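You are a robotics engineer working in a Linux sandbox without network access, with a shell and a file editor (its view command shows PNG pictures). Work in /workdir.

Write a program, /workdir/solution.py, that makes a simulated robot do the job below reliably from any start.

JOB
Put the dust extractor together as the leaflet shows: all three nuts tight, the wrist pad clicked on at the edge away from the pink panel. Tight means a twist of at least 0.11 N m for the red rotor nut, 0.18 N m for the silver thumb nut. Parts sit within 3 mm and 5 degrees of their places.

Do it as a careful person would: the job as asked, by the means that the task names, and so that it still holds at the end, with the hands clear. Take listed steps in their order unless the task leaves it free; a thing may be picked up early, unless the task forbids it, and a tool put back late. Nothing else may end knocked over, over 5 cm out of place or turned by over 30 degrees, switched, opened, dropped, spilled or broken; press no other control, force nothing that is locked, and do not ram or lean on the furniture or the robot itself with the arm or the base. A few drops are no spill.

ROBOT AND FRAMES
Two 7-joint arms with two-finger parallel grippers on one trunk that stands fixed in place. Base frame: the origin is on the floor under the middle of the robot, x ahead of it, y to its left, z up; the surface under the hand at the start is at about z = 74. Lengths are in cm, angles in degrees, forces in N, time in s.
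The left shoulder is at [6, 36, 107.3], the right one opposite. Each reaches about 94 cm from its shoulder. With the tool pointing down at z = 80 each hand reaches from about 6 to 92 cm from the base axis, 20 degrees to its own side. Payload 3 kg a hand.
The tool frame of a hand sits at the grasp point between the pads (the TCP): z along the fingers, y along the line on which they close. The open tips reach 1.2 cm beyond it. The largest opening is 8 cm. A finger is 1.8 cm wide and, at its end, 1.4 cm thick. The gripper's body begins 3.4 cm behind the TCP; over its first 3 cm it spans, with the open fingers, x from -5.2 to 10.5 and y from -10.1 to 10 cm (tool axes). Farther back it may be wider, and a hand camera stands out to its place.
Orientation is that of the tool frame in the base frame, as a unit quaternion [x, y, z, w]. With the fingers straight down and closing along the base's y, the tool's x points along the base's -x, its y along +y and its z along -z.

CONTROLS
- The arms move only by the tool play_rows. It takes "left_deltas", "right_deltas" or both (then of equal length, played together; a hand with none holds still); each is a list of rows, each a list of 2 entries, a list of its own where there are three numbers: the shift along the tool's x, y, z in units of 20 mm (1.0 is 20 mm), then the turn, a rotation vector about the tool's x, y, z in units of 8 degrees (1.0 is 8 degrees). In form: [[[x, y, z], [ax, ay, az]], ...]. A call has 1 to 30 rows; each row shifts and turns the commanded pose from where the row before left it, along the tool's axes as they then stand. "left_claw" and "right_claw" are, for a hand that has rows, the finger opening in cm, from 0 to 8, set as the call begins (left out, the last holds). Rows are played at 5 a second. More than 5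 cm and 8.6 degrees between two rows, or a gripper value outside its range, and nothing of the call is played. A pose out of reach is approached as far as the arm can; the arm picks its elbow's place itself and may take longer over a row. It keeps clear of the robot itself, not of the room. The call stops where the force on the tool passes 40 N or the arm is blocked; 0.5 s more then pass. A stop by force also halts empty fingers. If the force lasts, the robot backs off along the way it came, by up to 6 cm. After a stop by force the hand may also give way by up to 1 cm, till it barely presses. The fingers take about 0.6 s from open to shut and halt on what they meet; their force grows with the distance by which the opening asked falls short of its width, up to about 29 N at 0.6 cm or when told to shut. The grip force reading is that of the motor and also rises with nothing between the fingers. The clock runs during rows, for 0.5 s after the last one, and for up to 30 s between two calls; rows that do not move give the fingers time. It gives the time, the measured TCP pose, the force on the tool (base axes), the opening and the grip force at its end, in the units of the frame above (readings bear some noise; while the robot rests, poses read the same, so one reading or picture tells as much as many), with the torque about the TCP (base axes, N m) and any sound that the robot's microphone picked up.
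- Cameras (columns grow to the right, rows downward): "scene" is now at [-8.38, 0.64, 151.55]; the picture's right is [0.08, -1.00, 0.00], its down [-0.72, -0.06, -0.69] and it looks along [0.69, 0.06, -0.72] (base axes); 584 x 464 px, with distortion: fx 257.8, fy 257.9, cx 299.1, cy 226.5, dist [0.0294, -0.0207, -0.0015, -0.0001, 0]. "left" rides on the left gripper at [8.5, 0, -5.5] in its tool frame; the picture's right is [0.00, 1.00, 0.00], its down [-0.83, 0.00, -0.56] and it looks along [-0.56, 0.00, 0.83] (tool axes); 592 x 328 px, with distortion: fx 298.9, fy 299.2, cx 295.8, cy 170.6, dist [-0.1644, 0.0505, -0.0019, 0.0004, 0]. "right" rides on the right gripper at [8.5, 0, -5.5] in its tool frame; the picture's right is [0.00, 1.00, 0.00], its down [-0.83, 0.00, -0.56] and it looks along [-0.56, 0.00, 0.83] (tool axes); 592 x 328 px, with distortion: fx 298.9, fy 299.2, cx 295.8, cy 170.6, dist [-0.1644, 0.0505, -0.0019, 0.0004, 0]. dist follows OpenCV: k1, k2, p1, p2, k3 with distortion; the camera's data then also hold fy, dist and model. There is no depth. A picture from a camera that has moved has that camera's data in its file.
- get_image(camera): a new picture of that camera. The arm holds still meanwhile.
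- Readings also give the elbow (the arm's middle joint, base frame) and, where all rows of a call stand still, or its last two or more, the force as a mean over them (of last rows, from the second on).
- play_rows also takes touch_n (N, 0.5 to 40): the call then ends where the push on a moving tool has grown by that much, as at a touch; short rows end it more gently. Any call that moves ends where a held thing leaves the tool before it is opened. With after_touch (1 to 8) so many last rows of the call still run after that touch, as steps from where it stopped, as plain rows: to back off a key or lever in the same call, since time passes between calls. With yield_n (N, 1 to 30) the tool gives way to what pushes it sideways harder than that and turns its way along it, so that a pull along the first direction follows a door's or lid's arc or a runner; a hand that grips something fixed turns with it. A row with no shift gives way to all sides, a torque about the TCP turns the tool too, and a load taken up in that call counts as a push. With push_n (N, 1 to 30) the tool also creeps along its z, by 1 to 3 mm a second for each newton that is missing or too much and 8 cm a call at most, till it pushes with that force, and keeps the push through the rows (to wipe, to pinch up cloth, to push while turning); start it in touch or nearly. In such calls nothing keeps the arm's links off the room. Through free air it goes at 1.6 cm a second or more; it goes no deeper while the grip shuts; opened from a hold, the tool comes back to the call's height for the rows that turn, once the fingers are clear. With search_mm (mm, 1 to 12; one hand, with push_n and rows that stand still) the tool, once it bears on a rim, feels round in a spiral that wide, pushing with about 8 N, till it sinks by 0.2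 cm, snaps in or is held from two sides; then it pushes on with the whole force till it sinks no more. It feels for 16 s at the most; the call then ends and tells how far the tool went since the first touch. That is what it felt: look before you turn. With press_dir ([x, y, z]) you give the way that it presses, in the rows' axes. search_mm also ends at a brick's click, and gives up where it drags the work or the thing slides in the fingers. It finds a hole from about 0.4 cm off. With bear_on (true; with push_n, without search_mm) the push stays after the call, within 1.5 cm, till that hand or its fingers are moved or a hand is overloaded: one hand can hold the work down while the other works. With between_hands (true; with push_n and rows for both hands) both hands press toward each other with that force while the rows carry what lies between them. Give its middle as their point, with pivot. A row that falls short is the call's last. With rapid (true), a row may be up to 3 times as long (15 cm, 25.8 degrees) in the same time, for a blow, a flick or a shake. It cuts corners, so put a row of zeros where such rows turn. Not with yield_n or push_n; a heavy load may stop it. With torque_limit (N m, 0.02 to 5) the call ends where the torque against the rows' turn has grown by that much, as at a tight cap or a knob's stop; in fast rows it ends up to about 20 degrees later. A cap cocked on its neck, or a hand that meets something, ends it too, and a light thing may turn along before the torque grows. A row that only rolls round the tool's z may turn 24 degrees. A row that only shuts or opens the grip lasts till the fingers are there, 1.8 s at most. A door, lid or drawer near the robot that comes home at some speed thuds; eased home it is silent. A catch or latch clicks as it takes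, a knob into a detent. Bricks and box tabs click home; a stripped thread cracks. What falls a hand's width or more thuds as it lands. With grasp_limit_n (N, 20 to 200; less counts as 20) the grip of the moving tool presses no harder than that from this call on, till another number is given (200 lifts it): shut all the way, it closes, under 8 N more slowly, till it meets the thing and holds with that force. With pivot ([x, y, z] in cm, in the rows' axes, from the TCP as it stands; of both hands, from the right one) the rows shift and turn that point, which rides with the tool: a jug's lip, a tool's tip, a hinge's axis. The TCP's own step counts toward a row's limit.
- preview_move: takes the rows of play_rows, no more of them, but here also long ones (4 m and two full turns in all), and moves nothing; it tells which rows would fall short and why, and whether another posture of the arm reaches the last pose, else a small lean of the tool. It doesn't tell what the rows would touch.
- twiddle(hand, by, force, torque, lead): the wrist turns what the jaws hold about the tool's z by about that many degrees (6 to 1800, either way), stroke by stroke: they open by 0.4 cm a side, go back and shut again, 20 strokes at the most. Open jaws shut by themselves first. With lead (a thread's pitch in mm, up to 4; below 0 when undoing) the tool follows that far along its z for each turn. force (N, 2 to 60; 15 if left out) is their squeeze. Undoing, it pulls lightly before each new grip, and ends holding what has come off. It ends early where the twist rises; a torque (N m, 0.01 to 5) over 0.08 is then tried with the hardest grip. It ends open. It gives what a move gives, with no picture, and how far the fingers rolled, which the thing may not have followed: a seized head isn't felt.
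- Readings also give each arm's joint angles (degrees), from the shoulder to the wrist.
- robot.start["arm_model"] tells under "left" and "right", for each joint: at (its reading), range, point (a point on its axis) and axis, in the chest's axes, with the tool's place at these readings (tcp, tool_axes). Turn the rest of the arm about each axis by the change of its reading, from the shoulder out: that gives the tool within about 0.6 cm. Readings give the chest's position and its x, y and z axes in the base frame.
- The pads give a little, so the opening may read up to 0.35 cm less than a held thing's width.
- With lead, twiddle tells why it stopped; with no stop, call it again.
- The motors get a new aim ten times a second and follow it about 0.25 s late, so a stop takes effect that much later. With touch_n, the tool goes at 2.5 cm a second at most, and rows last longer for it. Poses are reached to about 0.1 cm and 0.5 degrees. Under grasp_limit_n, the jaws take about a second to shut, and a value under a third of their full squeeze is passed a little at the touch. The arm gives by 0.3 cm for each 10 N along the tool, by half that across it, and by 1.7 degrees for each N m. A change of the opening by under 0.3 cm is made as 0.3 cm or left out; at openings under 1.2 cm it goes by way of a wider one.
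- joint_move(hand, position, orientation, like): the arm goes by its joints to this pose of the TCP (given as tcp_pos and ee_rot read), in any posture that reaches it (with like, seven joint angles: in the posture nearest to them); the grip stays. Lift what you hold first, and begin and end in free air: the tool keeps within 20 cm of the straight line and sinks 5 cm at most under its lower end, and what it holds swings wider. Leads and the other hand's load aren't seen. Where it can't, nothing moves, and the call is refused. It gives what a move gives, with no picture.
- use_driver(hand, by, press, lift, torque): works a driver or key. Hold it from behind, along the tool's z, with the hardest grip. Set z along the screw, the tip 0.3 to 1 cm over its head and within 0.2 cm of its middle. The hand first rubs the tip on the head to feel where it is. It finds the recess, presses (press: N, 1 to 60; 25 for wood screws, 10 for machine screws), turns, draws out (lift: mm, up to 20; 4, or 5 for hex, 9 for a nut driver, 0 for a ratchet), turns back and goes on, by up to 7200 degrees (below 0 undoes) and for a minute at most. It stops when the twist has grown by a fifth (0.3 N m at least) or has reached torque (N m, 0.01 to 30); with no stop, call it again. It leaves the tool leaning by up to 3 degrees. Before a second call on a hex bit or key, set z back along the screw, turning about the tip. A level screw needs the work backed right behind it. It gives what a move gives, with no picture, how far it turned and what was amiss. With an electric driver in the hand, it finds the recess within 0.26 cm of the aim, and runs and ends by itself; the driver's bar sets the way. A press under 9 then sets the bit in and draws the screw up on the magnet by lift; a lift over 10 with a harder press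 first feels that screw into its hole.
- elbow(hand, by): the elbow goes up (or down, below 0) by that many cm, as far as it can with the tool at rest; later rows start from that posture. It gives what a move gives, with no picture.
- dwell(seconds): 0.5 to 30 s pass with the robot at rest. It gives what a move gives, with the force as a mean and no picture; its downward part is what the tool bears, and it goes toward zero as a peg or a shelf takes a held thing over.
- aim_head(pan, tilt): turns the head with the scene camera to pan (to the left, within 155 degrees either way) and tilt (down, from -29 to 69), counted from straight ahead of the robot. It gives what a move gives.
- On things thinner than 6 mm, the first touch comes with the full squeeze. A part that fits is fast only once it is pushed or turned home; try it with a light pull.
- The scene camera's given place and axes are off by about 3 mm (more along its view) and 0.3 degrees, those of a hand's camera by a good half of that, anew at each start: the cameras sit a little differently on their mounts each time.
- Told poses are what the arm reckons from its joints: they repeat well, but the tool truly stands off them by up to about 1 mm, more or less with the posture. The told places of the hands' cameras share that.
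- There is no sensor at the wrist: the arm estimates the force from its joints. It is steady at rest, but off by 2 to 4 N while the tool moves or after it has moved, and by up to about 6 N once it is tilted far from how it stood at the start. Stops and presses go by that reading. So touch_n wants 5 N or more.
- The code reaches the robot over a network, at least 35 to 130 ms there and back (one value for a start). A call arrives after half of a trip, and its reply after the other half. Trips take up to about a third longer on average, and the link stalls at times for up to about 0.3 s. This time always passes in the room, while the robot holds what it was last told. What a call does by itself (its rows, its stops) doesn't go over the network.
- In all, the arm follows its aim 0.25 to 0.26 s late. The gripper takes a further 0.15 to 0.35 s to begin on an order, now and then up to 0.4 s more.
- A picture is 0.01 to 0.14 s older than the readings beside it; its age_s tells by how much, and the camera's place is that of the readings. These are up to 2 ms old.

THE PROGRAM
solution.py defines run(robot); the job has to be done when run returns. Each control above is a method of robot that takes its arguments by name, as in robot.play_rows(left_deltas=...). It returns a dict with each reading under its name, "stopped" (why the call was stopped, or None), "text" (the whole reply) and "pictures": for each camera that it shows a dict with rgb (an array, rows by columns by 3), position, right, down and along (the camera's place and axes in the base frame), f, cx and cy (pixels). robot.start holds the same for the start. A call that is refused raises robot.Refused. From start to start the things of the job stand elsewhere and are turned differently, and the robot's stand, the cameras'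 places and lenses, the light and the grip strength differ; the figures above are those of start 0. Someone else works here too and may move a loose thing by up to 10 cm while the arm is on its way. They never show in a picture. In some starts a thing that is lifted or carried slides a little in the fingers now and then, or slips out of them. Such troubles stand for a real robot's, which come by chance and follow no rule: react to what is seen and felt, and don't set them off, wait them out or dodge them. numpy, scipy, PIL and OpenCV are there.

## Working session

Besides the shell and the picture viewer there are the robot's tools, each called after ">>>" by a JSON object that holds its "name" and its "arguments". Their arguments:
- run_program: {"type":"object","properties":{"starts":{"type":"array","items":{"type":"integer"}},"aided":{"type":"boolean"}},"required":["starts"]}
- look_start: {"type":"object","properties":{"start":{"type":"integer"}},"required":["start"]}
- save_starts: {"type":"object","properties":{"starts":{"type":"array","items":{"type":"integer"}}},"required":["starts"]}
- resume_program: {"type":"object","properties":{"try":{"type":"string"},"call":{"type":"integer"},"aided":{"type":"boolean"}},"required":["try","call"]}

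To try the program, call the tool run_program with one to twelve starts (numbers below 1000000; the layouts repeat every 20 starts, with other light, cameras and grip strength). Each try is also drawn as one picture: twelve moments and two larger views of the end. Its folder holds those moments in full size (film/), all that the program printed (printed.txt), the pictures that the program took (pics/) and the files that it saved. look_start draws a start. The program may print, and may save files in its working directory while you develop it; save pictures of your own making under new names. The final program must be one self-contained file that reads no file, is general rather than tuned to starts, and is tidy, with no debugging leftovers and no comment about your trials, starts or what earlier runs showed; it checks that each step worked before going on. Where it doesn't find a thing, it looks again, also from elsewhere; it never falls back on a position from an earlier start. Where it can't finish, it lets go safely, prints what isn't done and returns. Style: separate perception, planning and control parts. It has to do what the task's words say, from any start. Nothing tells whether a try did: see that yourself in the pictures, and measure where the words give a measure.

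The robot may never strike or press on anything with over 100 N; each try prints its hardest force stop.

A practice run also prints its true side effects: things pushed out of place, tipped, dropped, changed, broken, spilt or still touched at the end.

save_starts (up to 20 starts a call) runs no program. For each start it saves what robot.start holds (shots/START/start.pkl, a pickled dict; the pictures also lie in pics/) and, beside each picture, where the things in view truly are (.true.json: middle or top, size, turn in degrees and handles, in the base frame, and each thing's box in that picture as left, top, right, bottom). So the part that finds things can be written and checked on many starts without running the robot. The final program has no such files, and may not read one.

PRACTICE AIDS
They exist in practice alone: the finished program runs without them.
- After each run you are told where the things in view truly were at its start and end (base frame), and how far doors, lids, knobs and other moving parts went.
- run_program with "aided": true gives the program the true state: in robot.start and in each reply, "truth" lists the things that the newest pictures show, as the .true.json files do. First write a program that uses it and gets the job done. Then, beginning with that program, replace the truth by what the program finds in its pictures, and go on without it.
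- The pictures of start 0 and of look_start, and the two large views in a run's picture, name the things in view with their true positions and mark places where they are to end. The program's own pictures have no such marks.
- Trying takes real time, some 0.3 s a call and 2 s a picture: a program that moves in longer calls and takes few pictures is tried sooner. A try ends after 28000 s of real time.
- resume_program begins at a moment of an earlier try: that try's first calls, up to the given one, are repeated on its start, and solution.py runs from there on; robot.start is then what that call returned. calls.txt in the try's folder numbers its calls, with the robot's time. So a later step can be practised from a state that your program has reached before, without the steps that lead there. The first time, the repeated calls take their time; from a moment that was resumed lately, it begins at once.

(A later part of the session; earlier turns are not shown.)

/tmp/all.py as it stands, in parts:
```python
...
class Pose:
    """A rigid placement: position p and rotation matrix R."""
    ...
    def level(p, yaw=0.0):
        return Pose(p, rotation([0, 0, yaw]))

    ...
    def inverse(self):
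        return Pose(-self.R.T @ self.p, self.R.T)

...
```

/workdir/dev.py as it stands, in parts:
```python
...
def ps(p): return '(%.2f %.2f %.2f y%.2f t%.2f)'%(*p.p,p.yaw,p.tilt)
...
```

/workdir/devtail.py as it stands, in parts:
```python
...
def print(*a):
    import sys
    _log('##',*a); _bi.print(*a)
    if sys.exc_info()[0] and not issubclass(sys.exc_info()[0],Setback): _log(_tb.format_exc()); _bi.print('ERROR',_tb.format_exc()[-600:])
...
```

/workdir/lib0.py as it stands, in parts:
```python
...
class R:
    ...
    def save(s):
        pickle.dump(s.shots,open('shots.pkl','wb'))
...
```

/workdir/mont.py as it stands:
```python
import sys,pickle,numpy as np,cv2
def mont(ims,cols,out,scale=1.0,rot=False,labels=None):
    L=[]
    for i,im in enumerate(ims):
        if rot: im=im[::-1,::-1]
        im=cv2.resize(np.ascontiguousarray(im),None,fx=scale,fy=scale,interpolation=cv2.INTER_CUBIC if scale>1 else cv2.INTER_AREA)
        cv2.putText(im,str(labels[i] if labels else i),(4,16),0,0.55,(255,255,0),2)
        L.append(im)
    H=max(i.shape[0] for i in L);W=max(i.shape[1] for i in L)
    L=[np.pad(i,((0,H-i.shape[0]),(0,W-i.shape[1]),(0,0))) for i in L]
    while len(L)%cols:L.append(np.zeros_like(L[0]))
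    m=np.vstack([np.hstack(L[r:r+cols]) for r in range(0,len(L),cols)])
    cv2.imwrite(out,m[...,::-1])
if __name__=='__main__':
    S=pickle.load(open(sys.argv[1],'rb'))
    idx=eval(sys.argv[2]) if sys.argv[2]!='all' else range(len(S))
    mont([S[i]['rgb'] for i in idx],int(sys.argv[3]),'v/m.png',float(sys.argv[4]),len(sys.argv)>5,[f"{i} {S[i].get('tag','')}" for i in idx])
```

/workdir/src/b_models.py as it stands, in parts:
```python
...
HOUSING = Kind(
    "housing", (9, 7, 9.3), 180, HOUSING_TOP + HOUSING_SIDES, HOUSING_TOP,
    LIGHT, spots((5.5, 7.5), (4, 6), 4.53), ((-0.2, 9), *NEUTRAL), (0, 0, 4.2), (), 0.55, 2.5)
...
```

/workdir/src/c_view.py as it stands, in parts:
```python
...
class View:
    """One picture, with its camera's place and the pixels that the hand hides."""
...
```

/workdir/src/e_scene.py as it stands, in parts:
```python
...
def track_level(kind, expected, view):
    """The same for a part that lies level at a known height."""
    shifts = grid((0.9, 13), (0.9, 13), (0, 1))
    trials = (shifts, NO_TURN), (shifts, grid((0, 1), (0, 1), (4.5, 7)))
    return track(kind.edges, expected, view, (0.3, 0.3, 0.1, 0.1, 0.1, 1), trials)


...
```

>>> {"name": "run_program", "arguments": {"starts": [810,811,812,813,814,815,816,817,818,819,825,822]}}

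```text
start 810: the program ran to its end; ended at 786 s after 413 calls; force stops 0; side effects: none; picture: runs/054_start810/film.png
truly, at the start (base frame, cm): extractor housing middle [68.2, -4.3, 78.6], turned 65.0 degrees; extractor rotor middle [56.8, 18.7, 75.7], turned -13.0 degrees; filter frame middle [78.3, 20.3, 76.2], turned -94.0 degrees; filter cartridge middle [61.4, -24.3, 76.0], turned -27.0 degrees; filter cartridge middle [61.6, -35.6, 76.0], turned -90.0 degrees; extractor grille middle [78.6, -35.0, 75.6], turned -90.0 degrees; red rotor nut middle [53.2, 31.9, 74.5], turned 146.0 degrees; silver thumb nut middle [63.3, 28.7, 75.4], turned -94.0 degrees; silver thumb nut middle [68.5, 26.1, 75.4], turned -138.0 degrees; wrist pad middle [61.6, -43.8, 75.9], turned 0.0 degrees; rotor board middle [70.3, 20.8, 74.4], turned -94.0 degrees; filter board middle [70.6, -35.0, 74.4], turned -90.0 degrees; door lever middle [28.8, 57.2, 102.1], turned to -0.0 degrees (shut 0.0, open 40.0)
truly, at the end (base frame, cm): extractor housing middle [68.0, -4.1, 78.6], turned 61.0 degrees; filter frame middle [68.1, -4.1, 80.0], turned -119.0 degrees; filter cartridge middle [66.6, -7.0, 80.1], turned -119.0 degrees; filter cartridge middle [69.6, -1.2, 80.1], turned -119.0 degrees; extractor grille middle [68.0, -4.1, 82.2], turned 61.0 degrees; silver thumb nut middle [64.3, -10.8, 82.3], turned -157.0 degrees; silver thumb nut middle [71.7, 2.5, 82.3], turned 170.0 degrees; wrist pad middle [63.5, -1.6, 82.9], turned 61.0 degrees; door lever middle [28.8, 57.2, 102.1], turned to -0.0 degrees (shut 0.0, open 40.0); filter board middle [70.6, -35.0, 74.4], turned -90.0 degrees; rotor board middle [70.3, 20.8, 74.4], turned -94.0 degrees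; black powder jar middle [79.6, -59.0, 76.1], turned -90.0 degrees
truly, parts that move: door lever turns from 0 (shut) to 40 (open) degrees: -0 at the start, -0 to -0 on the way, -0 at the end
The extractor is assembled.

start 811: the program ran to its end; ended at 971 s after 527 calls; force stops 0; side effects: none; picture: runs/054_start811/film.png
truly, at the start (base frame, cm): extractor housing middle [73.6, -5.8, 78.6], turned -92.0 degrees; extractor rotor middle [59.3, 13.5, 75.7], turned -139.0 degrees; filter frame middle [78.7, 19.3, 76.2], turned -92.0 degrees; filter cartridge middle [62.0, -23.7, 76.0], turned -31.0 degrees; filter cartridge middle [60.9, -35.7, 76.0], turned -88.0 degrees; extractor grille middle [80.7, -38.2, 75.6], turned -70.0 degrees; red rotor nut middle [55.9, 25.3, 75.3], turned 17.0 degrees; silver thumb nut middle [63.4, 27.2, 75.4], turned -92.0 degrees; silver thumb nut middle [68.0, 31.2, 75.1], turned -121.0 degrees; wrist pad middle [63.6, -45.0, 75.9], turned -134.0 degrees; filter board middle [69.8, -34.8, 74.4], turned -88.0 degrees; rotor board middle [70.7, 19.5, 74.4], turned -92.0 degrees; door lever middle [28.8, 57.2, 102.1], turned to -0.0 degrees (shut 0.0, open 40.0)
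truly, at the end (base frame, cm): extractor housing middle [66.2, -6.3, 78.6], turned -91.0 degrees; filter frame middle [66.2, -6.2, 80.0], turned -91.0 degrees; filter cartridge middle [66.3, -2.9, 80.1], turned -92.0 degrees; filter cartridge middle [66.0, -9.5, 80.1], turned -92.0 degrees; extractor grille middle [66.1, -6.3, 82.2], turned -91.0 degrees; silver thumb nut middle [66.0, -13.9, 82.3], turned -132.0 degrees; silver thumb nut middle [66.4, 1.3, 82.3], turned 7.0 degrees; wrist pad middle [71.3, -6.4, 82.9], turned -91.0 degrees; filter board middle [69.8, -34.8, 74.4], turned -88.0 degrees; door lever middle [28.8, 57.2, 102.1], turned to -0.0 degrees (shut 0.0, open 40.0); rotor board middle [70.7, 19.5, 74.4], turned -92.0 degrees; black powder jar middle [79.6, -59.0, 76.1], turned -90.0 degrees
truly, parts that move: door lever turns from 0 (shut) to 40 (open) degrees: -0 at the start, -0 to -0 on the way, -0 at the end
cartridge: the right hand was stopped: stopped in row 5 (right hand): the held thing left the tool; the commanded pose is now the measured one
silver nut: it leans and is laid flat first
silver nut: the left hand was stopped: stopped in row 10 (left hand): the held thing left the tool; the commanded pose is now the measured one
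silver nut: the hand needs more room for it
wrist pad: the right hand was stopped: stopped in row 4 (right hand): the held thing left the tool; the commanded pose is now the measured one
The extractor is assembled.

start 812: the program ran to its end; ended at 839 s after 427 calls; force stops 0; side effects: none; picture: runs/054_start812/film.png
truly, at the start (base frame, cm): extractor housing middle [65.6, -1.7, 78.6], turned 8.0 degrees; extractor rotor middle [47.9, 23.2, 75.7], turned 11.0 degrees; filter frame middle [68.6, 25.0, 76.2], turned -90.0 degrees; filter cartridge middle [50.9, -19.9, 76.0], turned 133.0 degrees; filter cartridge middle [51.5, -29.7, 76.0], turned -93.0 degrees; extractor grille middle [68.6, -26.4, 75.6], turned 102.0 degrees; red rotor nut middle [47.6, 32.5, 75.3], turned -90.0 degrees; silver thumb nut middle [53.1, 32.5, 75.4], turned -90.0 degrees; silver thumb nut middle [58.7, 33.8, 75.4], turned -93.0 degrees; wrist pad middle [51.0, -37.9, 75.9], turned -3.0 degrees; rotor board middle [60.6, 25.0, 74.4], turned -90.0 degrees; filter board middle [60.5, -29.6, 74.4], turned -93.0 degrees; door lever middle [18.8, 62.2, 102.1], turned to -0.0 degrees (shut 0.0, open 40.0)
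truly, at the end (base frame, cm): extractor housing middle [62.8, -1.6, 78.6], turned 5.0 degrees; filter frame middle [62.8, -1.5, 80.0], turned -175.0 degrees; filter cartridge middle [59.5, -1.9, 80.1], turned -175.0 degrees; filter cartridge middle [66.2, -1.2, 80.1], turned 5.0 degrees; extractor grille middle [62.8, -1.5, 82.2], turned 5.0 degrees; silver thumb nut middle [70.3, -0.9, 82.3], turned -142.0 degrees; silver thumb nut middle [55.2, -2.2, 82.3], turned -164.0 degrees; wrist pad middle [62.4, 3.7, 82.9], turned 5.0 degrees; filter board middle [60.5, -29.6, 74.4], turned -93.0 degrees; rotor board middle [60.6, 25.0, 74.4], turned -90.0 degrees; black powder jar middle [69.6, -54.0, 76.1], turned -90.0 degrees; yellow powder jar middle [76.1, -54.0, 76.1], turned -90.0 degrees; purple powder jar middle [69.6, -60.5, 76.1], turned -90.0 degrees; beige powder jar middle [76.1, -60.5, 76.1], turned -90.0 degrees; door lever middle [18.8, 62.2, 102.1], turned to -0.0 degrees (shut 0.0, open 40.0); green lacquer bottle middle [82.6, -54.0, 77.4], turned -90.0 degrees
truly, parts that move: door lever turns from 0 (shut) to 40 (open) degrees: -0 at the start, -0 to -0 on the way, -0 at the end
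The extractor is assembled.

start 813: the program ran to its end; ended at 860 s after 461 calls; force stops 0; side effects: none; picture: runs/054_start813/film.png
truly, at the start (base frame, cm): extractor housing middle [56.9, -1.6, 78.6], turned -100.0 degrees; extractor rotor middle [41.6, 23.2, 75.7], turned 176.0 degrees; filter frame middle [61.3, 27.7, 76.2], turned 92.0 degrees; filter cartridge middle [40.6, -18.7, 76.0], turned 12.0 degrees; filter cartridge middle [41.6, -30.6, 76.0], turned -90.0 degrees; extractor grille middle [60.8, -34.2, 75.6], turned 121.0 degrees; red rotor nut middle [34.2, 34.3, 75.3], turned -134.0 degrees; silver thumb nut middle [43.1, 32.5, 75.4], turned -90.0 degrees; silver thumb nut middle [48.6, 32.5, 75.4], turned -90.0 degrees; wrist pad middle [41.6, -38.8, 75.9], turned 0.0 degrees; rotor board middle [50.6, 25.0, 74.4], turned -90.0 degrees; dust extractor leaflet middle [83.2, 4.1, 87.3], turned -92.0 degrees; filter board middle [50.6, -30.0, 74.4], turned -90.0 degrees; purple towel middle [85.1, -33.6, 76.1], its own corners [[92.0, -31.5, 74.3], [87.4, -23.2, 74.3], [76.8, -23.9, 76.6], [75.4, -48.5, 75.3]], 32% lying open
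truly, at the end (base frame, cm): extractor housing middle [54.1, -1.2, 78.6], turned -103.0 degrees; filter frame middle [54.1, -1.2, 80.0], turned 78.0 degrees; filter cartridge middle [54.8, 2.0, 80.1], turned -103.0 degrees; filter cartridge middle [53.4, -4.4, 80.1], turned -103.0 degrees; extractor grille middle [54.1, -1.1, 82.2], turned -102.0 degrees; silver thumb nut middle [52.4, -8.6, 82.3], turned -154.0 degrees; silver thumb nut middle [55.8, 6.2, 82.3], turned -144.0 degrees; wrist pad middle [59.2, -2.2, 82.9], turned 78.0 degrees; filter board middle [50.6, -30.0, 74.4], turned -90.0 degrees; rotor board middle [50.6, 25.0, 74.4], turned -90.0 degrees; black powder jar middle [59.6, -54.0, 76.1], turned -90.0 degrees; yellow powder jar middle [66.1, -54.0, 76.1], turned -90.0 degrees; purple powder jar middle [59.6, -60.5, 76.1], turned -90.0 degrees; green lacquer bottle middle [72.6, -54.0, 77.4], turned -90.0 degrees; beige powder jar middle [66.1, -60.5, 76.1], turned -90.0 degrees; orange lacquer bottle middle [72.6, -60.5, 77.4], turned -90.0 degrees
The extractor is assembled.

start 814: the program ran to its end; ended at 873 s after 458 calls; force stops 0; side effects: none; picture: runs/054_start814/film.png
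truly, at the start (base frame, cm): extractor housing middle [69.0, -7.0, 78.6], turned 169.0 degrees; extractor rotor middle [50.6, 14.2, 75.7], turned 145.0 degrees; filter frame middle [75.4, 14.1, 76.2], turned 86.0 degrees; filter cartridge middle [55.3, -24.9, 76.0], turned 127.0 degrees; filter cartridge middle [56.6, -35.6, 76.0], turned -90.0 degrees; extractor grille middle [73.6, -35.0, 75.6], turned -90.0 degrees; red rotor nut middle [49.6, 24.9, 75.3], turned -165.0 degrees; silver thumb nut middle [58.0, 25.6, 75.4], turned -95.0 degrees; silver thumb nut middle [67.1, 27.4, 75.4], turned 143.0 degrees; wrist pad middle [56.6, -43.8, 75.9], turned 0.0 degrees; rotor board middle [64.8, 17.4, 74.4], turned -95.0 degrees; filter board middle [65.6, -35.0, 74.4], turned -90.0 degrees; door lever middle [23.8, 57.2, 102.1], turned to -0.0 degrees (shut 0.0, open 40.0)
truly, at the end (base frame, cm): extractor housing middle [62.3, -3.8, 78.6], turned 165.0 degrees; filter frame middle [62.3, -3.8, 80.0], turned -15.0 degrees; filter cartridge middle [65.5, -4.6, 80.1], turned 165.0 degrees; filter cartridge middle [59.2, -3.0, 80.1], turned -15.0 degrees; extractor grille middle [62.3, -3.7, 82.2], turned 165.0 degrees; silver thumb nut middle [54.9, -1.9, 82.3], turned -146.0 degrees; silver thumb nut middle [69.6, -5.7, 82.3], turned 84.0 degrees; wrist pad middle [61.0, -8.7, 82.9], turned -15.0 degrees; filter board middle [65.6, -35.0, 74.4], turned -90.0 degrees; rotor board middle [64.8, 17.4, 74.4], turned -95.0 degrees; door lever middle [23.8, 57.2, 102.1], turned to -0.0 degrees (shut 0.0, open 40.0); black powder jar middle [74.6, -59.0, 76.1], turned -90.0 degrees; yellow powder jar middle [81.1, -59.0, 76.1], turned -90.0 degrees; purple powder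 jar middle [74.6, -65.5, 76.1], turned -90.0 degrees
truly, parts that move: door lever turns from 0 (shut) to 40 (open) degrees: -0 at the start, -0 to -0 on the way, -0 at the end
cartridge: the right hand was stopped: stopped in row 3 (right hand): the held thing left the tool; the commanded pose is now the measured one
The extractor is assembled.

start 815: the program ran to its end; ended at 816 s after 448 calls; force stops 0; side effects: none; picture: runs/054_start815/film.png
truly, at the start (base frame, cm): extractor housing middle [67.7, -3.4, 78.6], turned -67.0 degrees; extractor rotor middle [46.2, 14.7, 75.7], turned -103.0 degrees; filter frame middle [68.6, 25.0, 76.2], turned -90.0 degrees; filter cartridge middle [51.6, -21.8, 76.0], turned -90.0 degrees; filter cartridge middle [51.6, -30.6, 76.0], turned -90.0 degrees; extractor grille middle [68.9, -24.8, 75.6], turned -5.0 degrees; red rotor nut middle [50.0, 25.6, 75.3], turned 34.0 degrees; silver thumb nut middle [53.1, 32.5, 75.4], turned -90.0 degrees; silver thumb nut middle [58.6, 32.5, 75.4], turned -90.0 degrees; wrist pad middle [51.6, -38.8, 75.9], turned 0.0 degrees; rotor board middle [60.6, 25.0, 74.4], turned -90.0 degrees; filter board middle [60.6, -30.0, 74.4], turned -90.0 degrees
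truly, at the end (base frame, cm): extractor housing middle [65.2, -1.8, 78.6], turned -69.0 degrees; filter frame middle [65.3, -1.9, 80.0], turned -69.0 degrees; filter cartridge middle [64.0, 1.2, 80.1], turned -69.0 degrees; filter cartridge middle [66.4, -4.9, 80.1], turned -69.0 degrees; extractor grille middle [65.2, -1.8, 82.2], turned -69.0 degrees; silver thumb nut middle [62.4, 5.2, 82.3], turned -153.0 degrees; silver thumb nut middle [68.0, -8.9, 82.3], turned -160.0 degrees; wrist pad middle [70.1, 0.1, 82.9], turned 111.0 degrees; filter board middle [60.6, -30.0, 74.4], turned -90.0 degrees; rotor board middle [60.6, 25.0, 74.4], turned -90.0 degrees; black powder jar middle [69.6, -54.0, 76.1], turned -90.0 degrees; yellow powder jar middle [76.1, -54.0, 76.1], turned -90.0 degrees; purple powder jar middle [69.6, -60.5, 76.1], turned -90.0 degrees; beige powder jar middle [76.1, -60.5, 76.1], turned -90.0 degrees; door lever middle [18.8, 62.2, 102.1], turned to -0.0 degrees (shut 0.0, open 40.0); green lacquer bottle middle [82.6, -54.0, 77.4], turned -90.0 degrees
truly, parts that move: door lever turns from 0 (shut) to 40 (open) degrees: -0 at the start, -0 to -0 on the way, -0 at the end
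The extractor is assembled.

start 816: the program ran to its end; ended at 842 s after 454 calls; force stops 0; side effects: none; picture: runs/054_start816/film.png
truly, at the start (base frame, cm): extractor housing middle [60.5, 1.0, 78.6], turned 15.0 degrees; extractor rotor middle [45.3, 22.6, 75.7], turned -39.0 degrees; filter frame middle [64.0, 30.5, 76.2], turned -88.0 degrees; filter cartridge middle [45.3, -16.1, 76.0], turned 101.0 degrees; filter cartridge middle [46.7, -25.8, 76.0], turned -90.0 degrees; extractor grille middle [63.7, -25.2, 75.6], turned -90.0 degrees; red rotor nut middle [38.4, 40.7, 75.0], turned 66.0 degrees; silver thumb nut middle [48.2, 37.4, 75.4], turned -88.0 degrees; silver thumb nut middle [53.7, 37.6, 75.4], turned -88.0 degrees; wrist pad middle [46.7, -34.0, 75.9], turned 0.0 degrees; filter board middle [55.7, -25.2, 74.4], turned -90.0 degrees; rotor board middle [56.0, 30.2, 74.4], turned -88.0 degrees; dust extractor leaflet middle [87.3, 6.8, 87.3], turned -89.0 degrees
truly, at the end (base frame, cm): extractor housing middle [57.8, 1.3, 78.6], turned 12.0 degrees; filter frame middle [57.9, 1.3, 80.0], turned -168.0 degrees; filter cartridge middle [54.7, 0.7, 80.1], turned -168.0 degrees; filter cartridge middle [61.2, 1.9, 80.1], turned 12.0 degrees; extractor grille middle [57.7, 1.4, 82.2], turned 12.0 degrees; silver thumb nut middle [50.4, -0.2, 82.3], turned -163.0 degrees; silver thumb nut middle [65.3, 2.9, 82.3], turned -151.0 degrees; wrist pad middle [56.7, 6.5, 82.9], turned 12.0 degrees; rotor board middle [56.0, 30.2, 74.4], turned -88.0 degrees; filter board middle [55.7, -25.2, 74.4], turned -90.0 degrees; black powder jar middle [64.6, -49.0, 76.1], turned -90.0 degrees; yellow powder jar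 middle [71.1, -49.0, 76.1], turned -90.0 degrees; purple powder jar middle [64.6, -55.5, 76.1], turned -90.0 degrees; beige powder jar middle [71.1, -55.5, 76.1], turned -90.0 degrees; green lacquer bottle middle [77.6, -49.0, 77.4], turned -90.0 degrees; orange lacquer bottle middle [77.6, -55.5, 77.4], turned -90.0 degrees
red nut: it leans and is laid flat first
The extractor is assembled.

start 817: the program ran to its end; ended at 829 s after 421 calls; force stops 0; side effects: none; picture: runs/054_start817/film.png
truly, at the start (base frame, cm): extractor housing middle [61.6, -6.2, 78.6], turned 30.0 degrees; extractor rotor middle [54.8, 14.1, 75.7], turned 139.0 degrees; filter frame middle [73.6, 20.0, 76.2], turned -90.0 degrees; filter cartridge middle [55.8, -25.4, 76.0], turned -88.0 degrees; filter cartridge middle [56.1, -34.2, 76.0], turned -88.0 degrees; extractor grille middle [76.7, -37.2, 75.6], turned -69.0 degrees; red rotor nut middle [50.9, 30.7, 75.3], turned 8.0 degrees; silver thumb nut middle [58.1, 27.5, 75.4], turned -90.0 degrees; silver thumb nut middle [63.6, 27.5, 75.4], turned -90.0 degrees; wrist pad middle [56.4, -42.3, 75.9], turned 2.0 degrees; rotor board middle [65.6, 20.0, 74.4], turned -90.0 degrees; filter board middle [65.1, -33.3, 74.4], turned -88.0 degrees; door lever middle [23.9, 57.2, 102.1], turned to -0.0 degrees (shut 0.0, open 40.0)
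truly, at the end (base frame, cm): extractor housing middle [61.1, -4.5, 78.6], turned 21.0 degrees; filter frame middle [61.1, -4.6, 80.0], turned -159.0 degrees; filter cartridge middle [58.1, -5.8, 80.1], turned 21.0 degrees; filter cartridge middle [64.2, -3.4, 80.1], turned 21.0 degrees; extractor grille middle [61.1, -4.6, 82.2], turned 21.0 degrees; silver thumb nut middle [68.2, -1.8, 82.3], turned -152.0 degrees; silver thumb nut middle [54.0, -7.2, 82.3], turned -171.0 degrees; wrist pad middle [59.2, 0.3, 82.9], turned 21.0 degrees; filter board middle [65.1, -33.3, 74.4], turned -88.0 degrees; rotor board middle [65.6, 20.0, 74.4], turned -90.0 degrees; door lever middle [23.9, 57.2, 102.1], turned to -0.0 degrees (shut 0.0, open 40.0); black powder jar middle [74.6, -59.0, 76.1], turned -90.0 degrees; yellow powder jar middle [81.1, -59.0, 76.1], turned -90.0 degrees; purple powder jar middle [74.6, -65.5, 76.1], turned -90.0 degrees
truly, parts that move: door lever turns from 0 (shut) to 40 (open) degrees: -0 at the start, -0 to -0 on the way, -0 at the end
The extractor is assembled.

start 818: the program ran to its end; ended at 1000 s after 524 calls; force stops 0; side effects: none; picture: runs/054_start818/film.png
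truly, at the start (base frame, cm): extractor housing middle [60.9, -4.8, 78.6], turned 160.0 degrees; extractor rotor middle [45.4, 19.8, 75.7], turned -129.0 degrees; filter frame middle [68.8, 16.8, 76.2], turned 102.0 degrees; filter cartridge middle [51.6, -21.8, 76.0], turned -90.0 degrees; filter cartridge middle [51.6, -30.6, 76.0], turned -90.0 degrees; extractor grille middle [69.2, -32.3, 75.6], turned -104.0 degrees; red rotor nut middle [46.8, 36.5, 75.1], turned 108.0 degrees; silver thumb nut middle [53.1, 32.5, 75.4], turned -90.0 degrees; silver thumb nut middle [63.3, 33.1, 75.4], turned -28.0 degrees; wrist pad middle [51.6, -38.8, 75.9], turned 0.0 degrees; filter board middle [60.6, -30.0, 74.4], turned -90.0 degrees; rotor board middle [60.6, 25.0, 74.4], turned -90.0 degrees
truly, at the end (base frame, cm): extractor housing middle [60.8, -4.8, 78.6], turned 126.0 degrees; filter frame middle [60.9, -4.8, 80.0], turned 126.0 degrees; filter cartridge middle [62.9, -7.5, 80.1], turned -54.0 degrees; filter cartridge middle [59.0, -2.1, 80.1], turned -54.0 degrees; extractor grille middle [60.9, -4.8, 82.2], turned 126.0 degrees; silver thumb nut middle [65.3, -11.0, 82.3], turned -150.0 degrees; silver thumb nut middle [56.4, 1.4, 82.3], turned -63.0 degrees; wrist pad middle [56.7, -7.8, 82.9], turned -54.0 degrees; filter board middle [60.6, -30.0, 74.4], turned -90.0 degrees; rotor board middle [60.6, 25.0, 74.4], turned -90.0 degrees; black powder jar middle [69.6, -54.0, 76.1], turned -90.0 degrees; yellow powder jar middle [76.1, -54.0, 76.1], turned -90.0 degrees; purple powder jar middle [69.6, -60.5, 76.1], turned -90.0 degrees; beige powder jar middle [76.1, -60.5, 76.1], turned -90.0 degrees; door lever middle [18.8, 62.2, 102.1], turned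 to -0.0 degrees (shut 0.0, open 40.0); green lacquer bottle middle [82.6, -54.0, 77.4], turned -90.0 degrees
truly, parts that move: door lever turns from 0 (shut) to 40 (open) degrees: -0 at the start, -0 to -0 on the way, -0 at the end
rotor: it has moved
red nut: it leans and is laid flat first
frame: the housing has moved
silver nut: the left hand was stopped: stopped in row 8 (left hand): the held thing left the tool; the commanded pose is now the measured one
The extractor is assembled.

start 819: the program ran to its end; ended at 915 s after 501 calls; force stops 0; side effects: none; picture: runs/054_start819/film.png
truly, at the start (base frame, cm): extractor housing middle [65.7, -7.0, 78.6], turned -163.0 degrees; extractor rotor middle [53.1, 13.2, 75.6], turned -65.0 degrees; filter frame middle [74.4, 26.1, 76.2], turned -87.0 degrees; filter cartridge middle [56.6, -21.8, 76.0], turned -90.0 degrees; filter cartridge middle [56.6, -30.6, 76.0], turned -90.0 degrees; extractor grille middle [73.6, -30.0, 75.6], turned -90.0 degrees; red rotor nut middle [50.3, 25.6, 75.3], turned -116.0 degrees; silver thumb nut middle [58.5, 32.8, 75.4], turned -87.0 degrees; silver thumb nut middle [64.0, 33.1, 75.4], turned -87.0 degrees; wrist pad middle [56.6, -38.8, 75.9], turned 0.0 degrees; rotor board middle [66.4, 25.7, 74.4], turned -87.0 degrees; filter board middle [65.6, -30.0, 74.4], turned -90.0 degrees
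truly, at the end (base frame, cm): extractor housing middle [66.0, -1.4, 78.6], turned -168.0 degrees; filter frame middle [66.0, -1.4, 80.0], turned -168.0 degrees; filter cartridge middle [69.2, -0.7, 80.1], turned 13.0 degrees; filter cartridge middle [62.8, -2.1, 80.1], turned 12.0 degrees; extractor grille middle [66.1, -1.4, 82.2], turned -168.0 degrees; silver thumb nut middle [73.4, 0.2, 82.3], turned -150.0 degrees; silver thumb nut middle [58.6, -3.0, 82.3], turned -129.0 degrees; wrist pad middle [67.1, -6.5, 82.9], turned 12.0 degrees; filter board middle [65.6, -30.0, 74.4], turned -90.0 degrees; rotor board middle [66.4, 25.7, 74.4], turned -87.0 degrees; black powder jar middle [74.6, -54.0, 76.1], turned -90.0 degrees; door lever middle [23.9, 62.2, 102.1], turned to -0.0 degrees (shut 0.0, open 40.0); purple powder jar middle [74.6, -60.5, 76.1], turned -90.0 degrees; yellow powder jar middle [81.1, -54.0, 76.1], turned -90.0 degrees; beige powder jar middle [81.1, -60.5, 76.1], turned -90.0 degrees
truly, parts that move: door lever turns from 0 (shut) to 40 (open) degrees: -0 at the start, -0 to -0 on the way, -0 at the end
rotor: the left hand was stopped: stopped in row 10 (left hand): the held thing left the tool; the commanded pose is now the measured one
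red nut: the left hand was stopped: stopped in row 5 (left hand): the held thing left the tool; the commanded pose is now the measured one
silver nut: the left hand was stopped: stopped in row 6 (left hand): the held thing left the tool; the commanded pose is now the measured one
The extractor is assembled.

start 825: the program ran to its end; ended at 766 s after 420 calls; force stops 0; side effects: none; picture: runs/054_start825/film.png
truly, at the start (base frame, cm): extractor housing middle [74.4, 2.6, 78.6], turned -93.0 degrees; extractor rotor middle [56.8, 21.1, 75.7], turned -150.0 degrees; filter frame middle [73.4, 29.6, 76.2], turned -90.0 degrees; filter cartridge middle [56.0, -15.4, 76.0], turned -100.0 degrees; filter cartridge middle [56.6, -25.6, 76.0], turned -90.0 degrees; extractor grille middle [73.6, -25.0, 75.6], turned -90.0 degrees; red rotor nut middle [49.3, 37.5, 75.3], turned -143.0 degrees; silver thumb nut middle [58.0, 37.3, 75.4], turned -90.0 degrees; silver thumb nut middle [62.3, 40.3, 75.4], turned -126.0 degrees; wrist pad middle [56.6, -33.8, 75.9], turned 0.0 degrees; rotor board middle [65.4, 29.7, 74.4], turned -90.0 degrees; filter board middle [65.6, -25.0, 74.4], turned -90.0 degrees; door lever middle [23.8, 67.2, 102.1], turned to -0.0 degrees (shut 0.0, open 40.0)
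truly, at the end (base frame, cm): extractor housing middle [69.4, -0.2, 78.6], turned -99.0 degrees; filter frame middle [69.4, -0.2, 80.0], turned -99.0 degrees; filter cartridge middle [69.9, 3.1, 80.1], turned -99.0 degrees; filter cartridge middle [68.9, -3.4, 80.1], turned -99.0 degrees; extractor grille middle [69.3, -0.2, 82.2], turned -99.0 degrees; silver thumb nut middle [70.6, 7.3, 82.3], turned -154.0 degrees; silver thumb nut middle [68.2, -7.7, 82.3], turned 156.0 degrees; wrist pad middle [74.5, -1.0, 82.9], turned 81.0 degrees; rotor board middle [65.4, 29.7, 74.4], turned -90.0 degrees; filter board middle [65.6, -25.0, 74.4], turned -90.0 degrees; black powder jar middle [74.6, -49.0, 76.1], turned -90.0 degrees; purple powder jar middle [74.6, -55.5, 76.1], turned -90.0 degrees; yellow powder jar middle [81.1, -49.0, 76.1], turned -90.0 degrees; door lever middle [23.8, 67.2, 102.1], turned to -0.0 degrees (shut 0.0, open 40.0); beige powder jar middle [81.1, -55.5, 76.1], turned -90.0 degrees; green lacquer bottle middle [87.6, -49.0, 77.4], turned -90.0 degrees
truly, parts that move: door lever turns from 0 (shut) to 40 (open) degrees: -0 at the start, -0 to -0 on the way, -0 at the end
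The extractor is assembled.

start 822: the program ran to its end; ended at 851 s after 456 calls; force stops 0; side effects: none; picture: runs/054_start822/film.png
truly, at the start (base frame, cm): extractor housing middle [71.2, -8.0, 78.6], turned -90.0 degrees; extractor rotor middle [56.9, 15.7, 75.7], turned -11.0 degrees; filter frame middle [78.0, 16.8, 76.2], turned 2.0 degrees; filter cartridge middle [61.5, -24.7, 76.0], turned -92.0 degrees; filter cartridge middle [61.2, -33.5, 76.0], turned -92.0 degrees; extractor grille middle [80.3, -37.1, 75.6], turned -11.0 degrees; red rotor nut middle [57.6, 27.5, 75.3], turned -90.0 degrees; silver thumb nut middle [63.1, 27.5, 75.4], turned -90.0 degrees; silver thumb nut middle [68.7, 29.0, 75.4], turned 40.0 degrees; wrist pad middle [60.9, -41.7, 75.9], turned -2.0 degrees; rotor board middle [70.6, 20.0, 74.4], turned -90.0 degrees; filter board middle [70.2, -33.2, 74.4], turned -92.0 degrees
truly, at the end (base frame, cm): extractor housing middle [66.6, -4.1, 78.6], turned -89.0 degrees; filter frame middle [66.6, -4.1, 80.0], turned 90.0 degrees; filter cartridge middle [66.6, -0.8, 80.1], turned -90.0 degrees; filter cartridge middle [66.6, -7.4, 80.1], turned -90.0 degrees; extractor grille middle [66.6, -4.1, 82.2], turned -90.0 degrees; silver thumb nut middle [66.7, -11.7, 82.3], turned -153.0 degrees; silver thumb nut middle [66.5, 3.5, 82.3], turned -8.0 degrees; wrist pad middle [71.8, -4.1, 82.9], turned 90.0 degrees; door lever middle [28.8, 57.2, 102.1], turned to -0.0 degrees (shut 0.0, open 40.0); filter board middle [70.2, -33.2, 74.4], turned -92.0 degrees; rotor board middle [70.6, 20.0, 74.4], turned -90.0 degrees; black powder jar middle [79.6, -59.0, 76.1], turned -90.0 degrees
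truly, parts that move: door lever turns from 0 (shut) to 40 (open) degrees: -0 at the start, -0 to -0 on the way, -0 at the end
silver nut: it has moved
The extractor is assembled.
```

```bash
cd /workdir; ls runs/054_start818; ls runs/054_start818/pics | wc -l; ls runs/054_start818/pics | sed -n 1,140p | grep png | tr '\n' ' '; grep -n "twiddle\|get_image" runs/054_start818/calls.txt | sed -n 20,62p | awk '{printf "%s %s %s | ",$1,$2,$4}'; cat runs/054_start818/pics/$(ls runs/054_start818/pics | grep json | sed -n 30p)
```

```text
calls.txt
film
film.png
pics
printed.txt
solution.py
202
000_left.png 000_right.png 000_scene.png 003_left.png 006_left.png 008_left.png 010_left.png 014_right.png 016_right.png 019_right.png 021_right.png 024_right.png 026_right.png 029_right.png 031_right.png 035_left.png 038_left.png 040_left.png 043_left.png 047_left.png 050_left.png 052_left.png 056_left.png 060_left.png 062_left.png 066_left.png 068_left.png 070_left.png 073_left.png 077_left.png 086_left.png 093_left.png 095_left.png 098_left.png 100_left.png 102_left.png 104_left.png 107_left.png 111_left.png 126_left.png 128_left.png 131_left.png 140_left.png 247_left.png 249_left.png 251_left.png 255_left.png 262_left.png 274_left.png 276_left.png 278_left.png 280_left.png 283_right.png 286_right.png 288_right.png 290_right.png 292_right.png 296_left.png 298_left.png 301_left.png 308_left.png 315_left.png 318_right.png 320_right.png 323_right.png 331_right.png 338_right.png 340_right.png 342_right.png 345_right.png 46:46 94.2 get_image | 49:49 99.9 get_image | 51:51 103.0 get_image | 54:54 106.0 get_image | 56:56 108.4 get_image | 58:58 110.5 get_image | 60:60 112.9 get_image | 63:63 121.0 get_image | 70:70 135.0 get_image | 76:76 145.2 get_image | 78:78 150.0 get_image | 80:80 153.1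 get_image | 82:82 155.3 get_image | 84:84 157.8 get_image | 86:86 159.8 get_image | 88:88 162.2 get_image | 91:91 178.0 get_image | 103:103 212.0 get_image | 105:105 215.2 get_image | 108:108 218.5 get_image | 115:115 232.1 get_image | 206:206 380.8 twiddle | 213:213 392.4 get_image | 215:215 396.3 get_image | 217:217 399.3 get_image | 220:220 403.7 get_image | 227:227 417.3 get_image | 238:238 435.7 get_image | 240:240 437.4 get_image | 242:242 440.1 get_image | 244:244 442.1 get_image | 247:247 446.0 get_image | 249:249 447.6 get_image | 251:251 450.5 get_image | 253:253 452.5 get_image | 255:255 457.6 get_image | 258:258 488.9 get_image | 260:260 491.9 get_image | 263:263 496.3 get_image | 270:270 509.7 get_image | 276:276 521.8 get_image | 279:279 528.0 get_image | 281:281 531.0 get_image | {"position": [45.05, 26.09, 88.12], "right": [0.2092, 0.9779, -0.0025], "down": [0.8082, -0.1715, 0.5634], "along": [0.5505, -0.1198, -0.8262], "f": 298.9, "cx": 295.8, "cy": 170.6, "fy": 299.2, "dist": [-0.1644, 0.0505, -0.0019, 0.0004, 0], "model": "radial", "age_s": 0.024}
```

View /workdir/runs/054_start818/film.png

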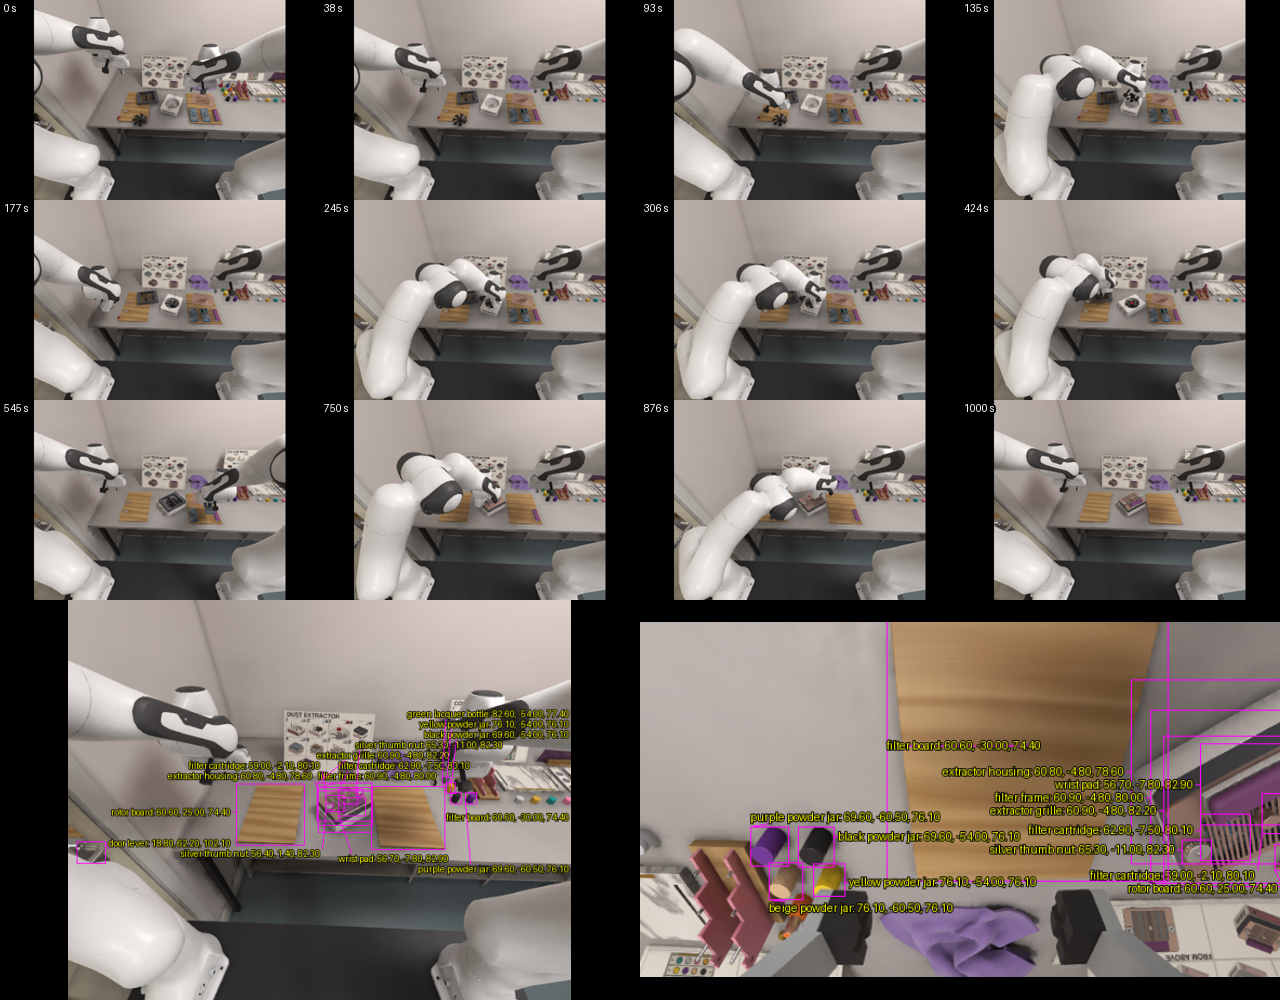

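```bash
cd /workdir && export OMP_NUM_THREADS=1 OPENBLAS_NUM_THREADS=1 && cat > t33.py <<'EOF'
from dev import *
import json
from PIL import Image
def pv(d,n):
    p=json.load(open(f'runs/{d}/pics/{n}.json')); p['rgb']=np.array(Image.open(f'runs/{d}/pics/{n}.png').convert('RGB'))
    cam=Pose(p['position'],np.stack([p[k] for k in ('right','down','along')],1))
    tool=cam@Pose([8.5,0,-5.5],np.array([[0,1,0],[-0.83,0,-0.56],[-0.56,0,0.83]]).T).inverse()
    v=View(p,tool,6.0,Pose()); v.raw=p; return v
T=[]
for n in ('086_left','140_left','247_left','262_left'):
    v=pv('054_start818',n)
    best=max((track_level(HOUSING,Pose.level([60.9,-4.8,74],y),v) for y in range(110,175,6)),key=lambda e:e[1])
    print(n,ps(best[0]),'%.2f'%best[1]); T.append(v.raw['rgb'][::-1,::-1])
Image.fromarray(np.vstack([np.hstack(T[:2]),np.hstack(T[2:])])).save('v/818.png')
EOF
python3 t33.py; sed -n 200,214p runs/054_start818/calls.txt
grep -h "track_level housing\|track_level frame" runs/051_start70[0-46-9]/log.txt | head -0
python3 - <<'EOF'
import re,glob
# turn of the housing across each nut, with the grip force
for d in sorted(glob.glob('/workdir/runs/05[01]_start*')):
    L=open(d+'/log.txt').read().split('\n'); y=None; s=''; tw=False; gf=0
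    for l in L:
        if "{'claw': 0}" in l: gf=max(gf,float(re.search(r' w \S+ (\S+)',l)[1]))
        if 'rose to the' in l: tw=True
        m=re.search(r'track_level (\S+) \(\S+ \S+ \S+ y(\S+) t',l)
        if m:
            if tw: s+=' %s %.1f'%(m[1][0],(float(m[2])-y+90)%180-90)
            tw=False; y=float(m[2])
    print(d[-12:],'gf %.0f'%gf,s)
EOF
```

```text
086_left (60.80 -4.82 74.16 y160.08 t0.02) 0.51
140_left (60.81 -4.82 74.18 y160.11 t0.02) 0.73
247_left (60.84 -4.83 74.15 y125.88 t0.02) 0.91
262_left (60.96 -4.70 74.20 y125.94 t0.00) 0.32
200 359.9 s play_rows
201 361.7 s play_rows
202 363.1 s play_rows
203 364.8 s play_rows
204 366.3 s play_rows
205 368.1 s play_rows
206 380.8 s twiddle
207 381.8 s play_rows
208 383.9 s play_rows
209 386.8 s play_rows
210 388.8 s play_rows
211 390.7 s play_rows
212 392.3 s play_rows
213 392.4 s get_image
214 396.2 s play_rows
050_start402 gf 35  h -0.8 g -0.1 g 0.1
050_start404 gf 37  h -0.8 g -0.1 g -0.4
050_start406 gf 29  h -0.9 g 0.1 g -0.1
050_start413 gf 32  h -0.8 g -0.3 g 0.2
050_start611 gf 36  h -0.7 g -0.2 g 0.2
050_start617 gf 38  h -0.2 g 0.0 g -0.5
051_start700 gf 36  h -0.9 g 0.2 g -0.4
051_start701 gf 46  h -6.8 g 0.0 g -0.1
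051_start702 gf 32  h -2.7 g -0.4 g 0.2
051_start703 gf 36  h -1.1 g 0.3 g -0.8
051_start704 gf 39  h -3.3 g -0.1 g -0.1
051_start705 gf 40 
051_start706 gf 33  h -3.0 g 0.0 g -0.1
051_start707 gf 34  h -2.8 g -0.6 g 0.7
051_start708 gf 34  h -2.7 g 0.0 g -0.2
051_start709 gf 38  h -2.3 g -0.1 g -0.3
```

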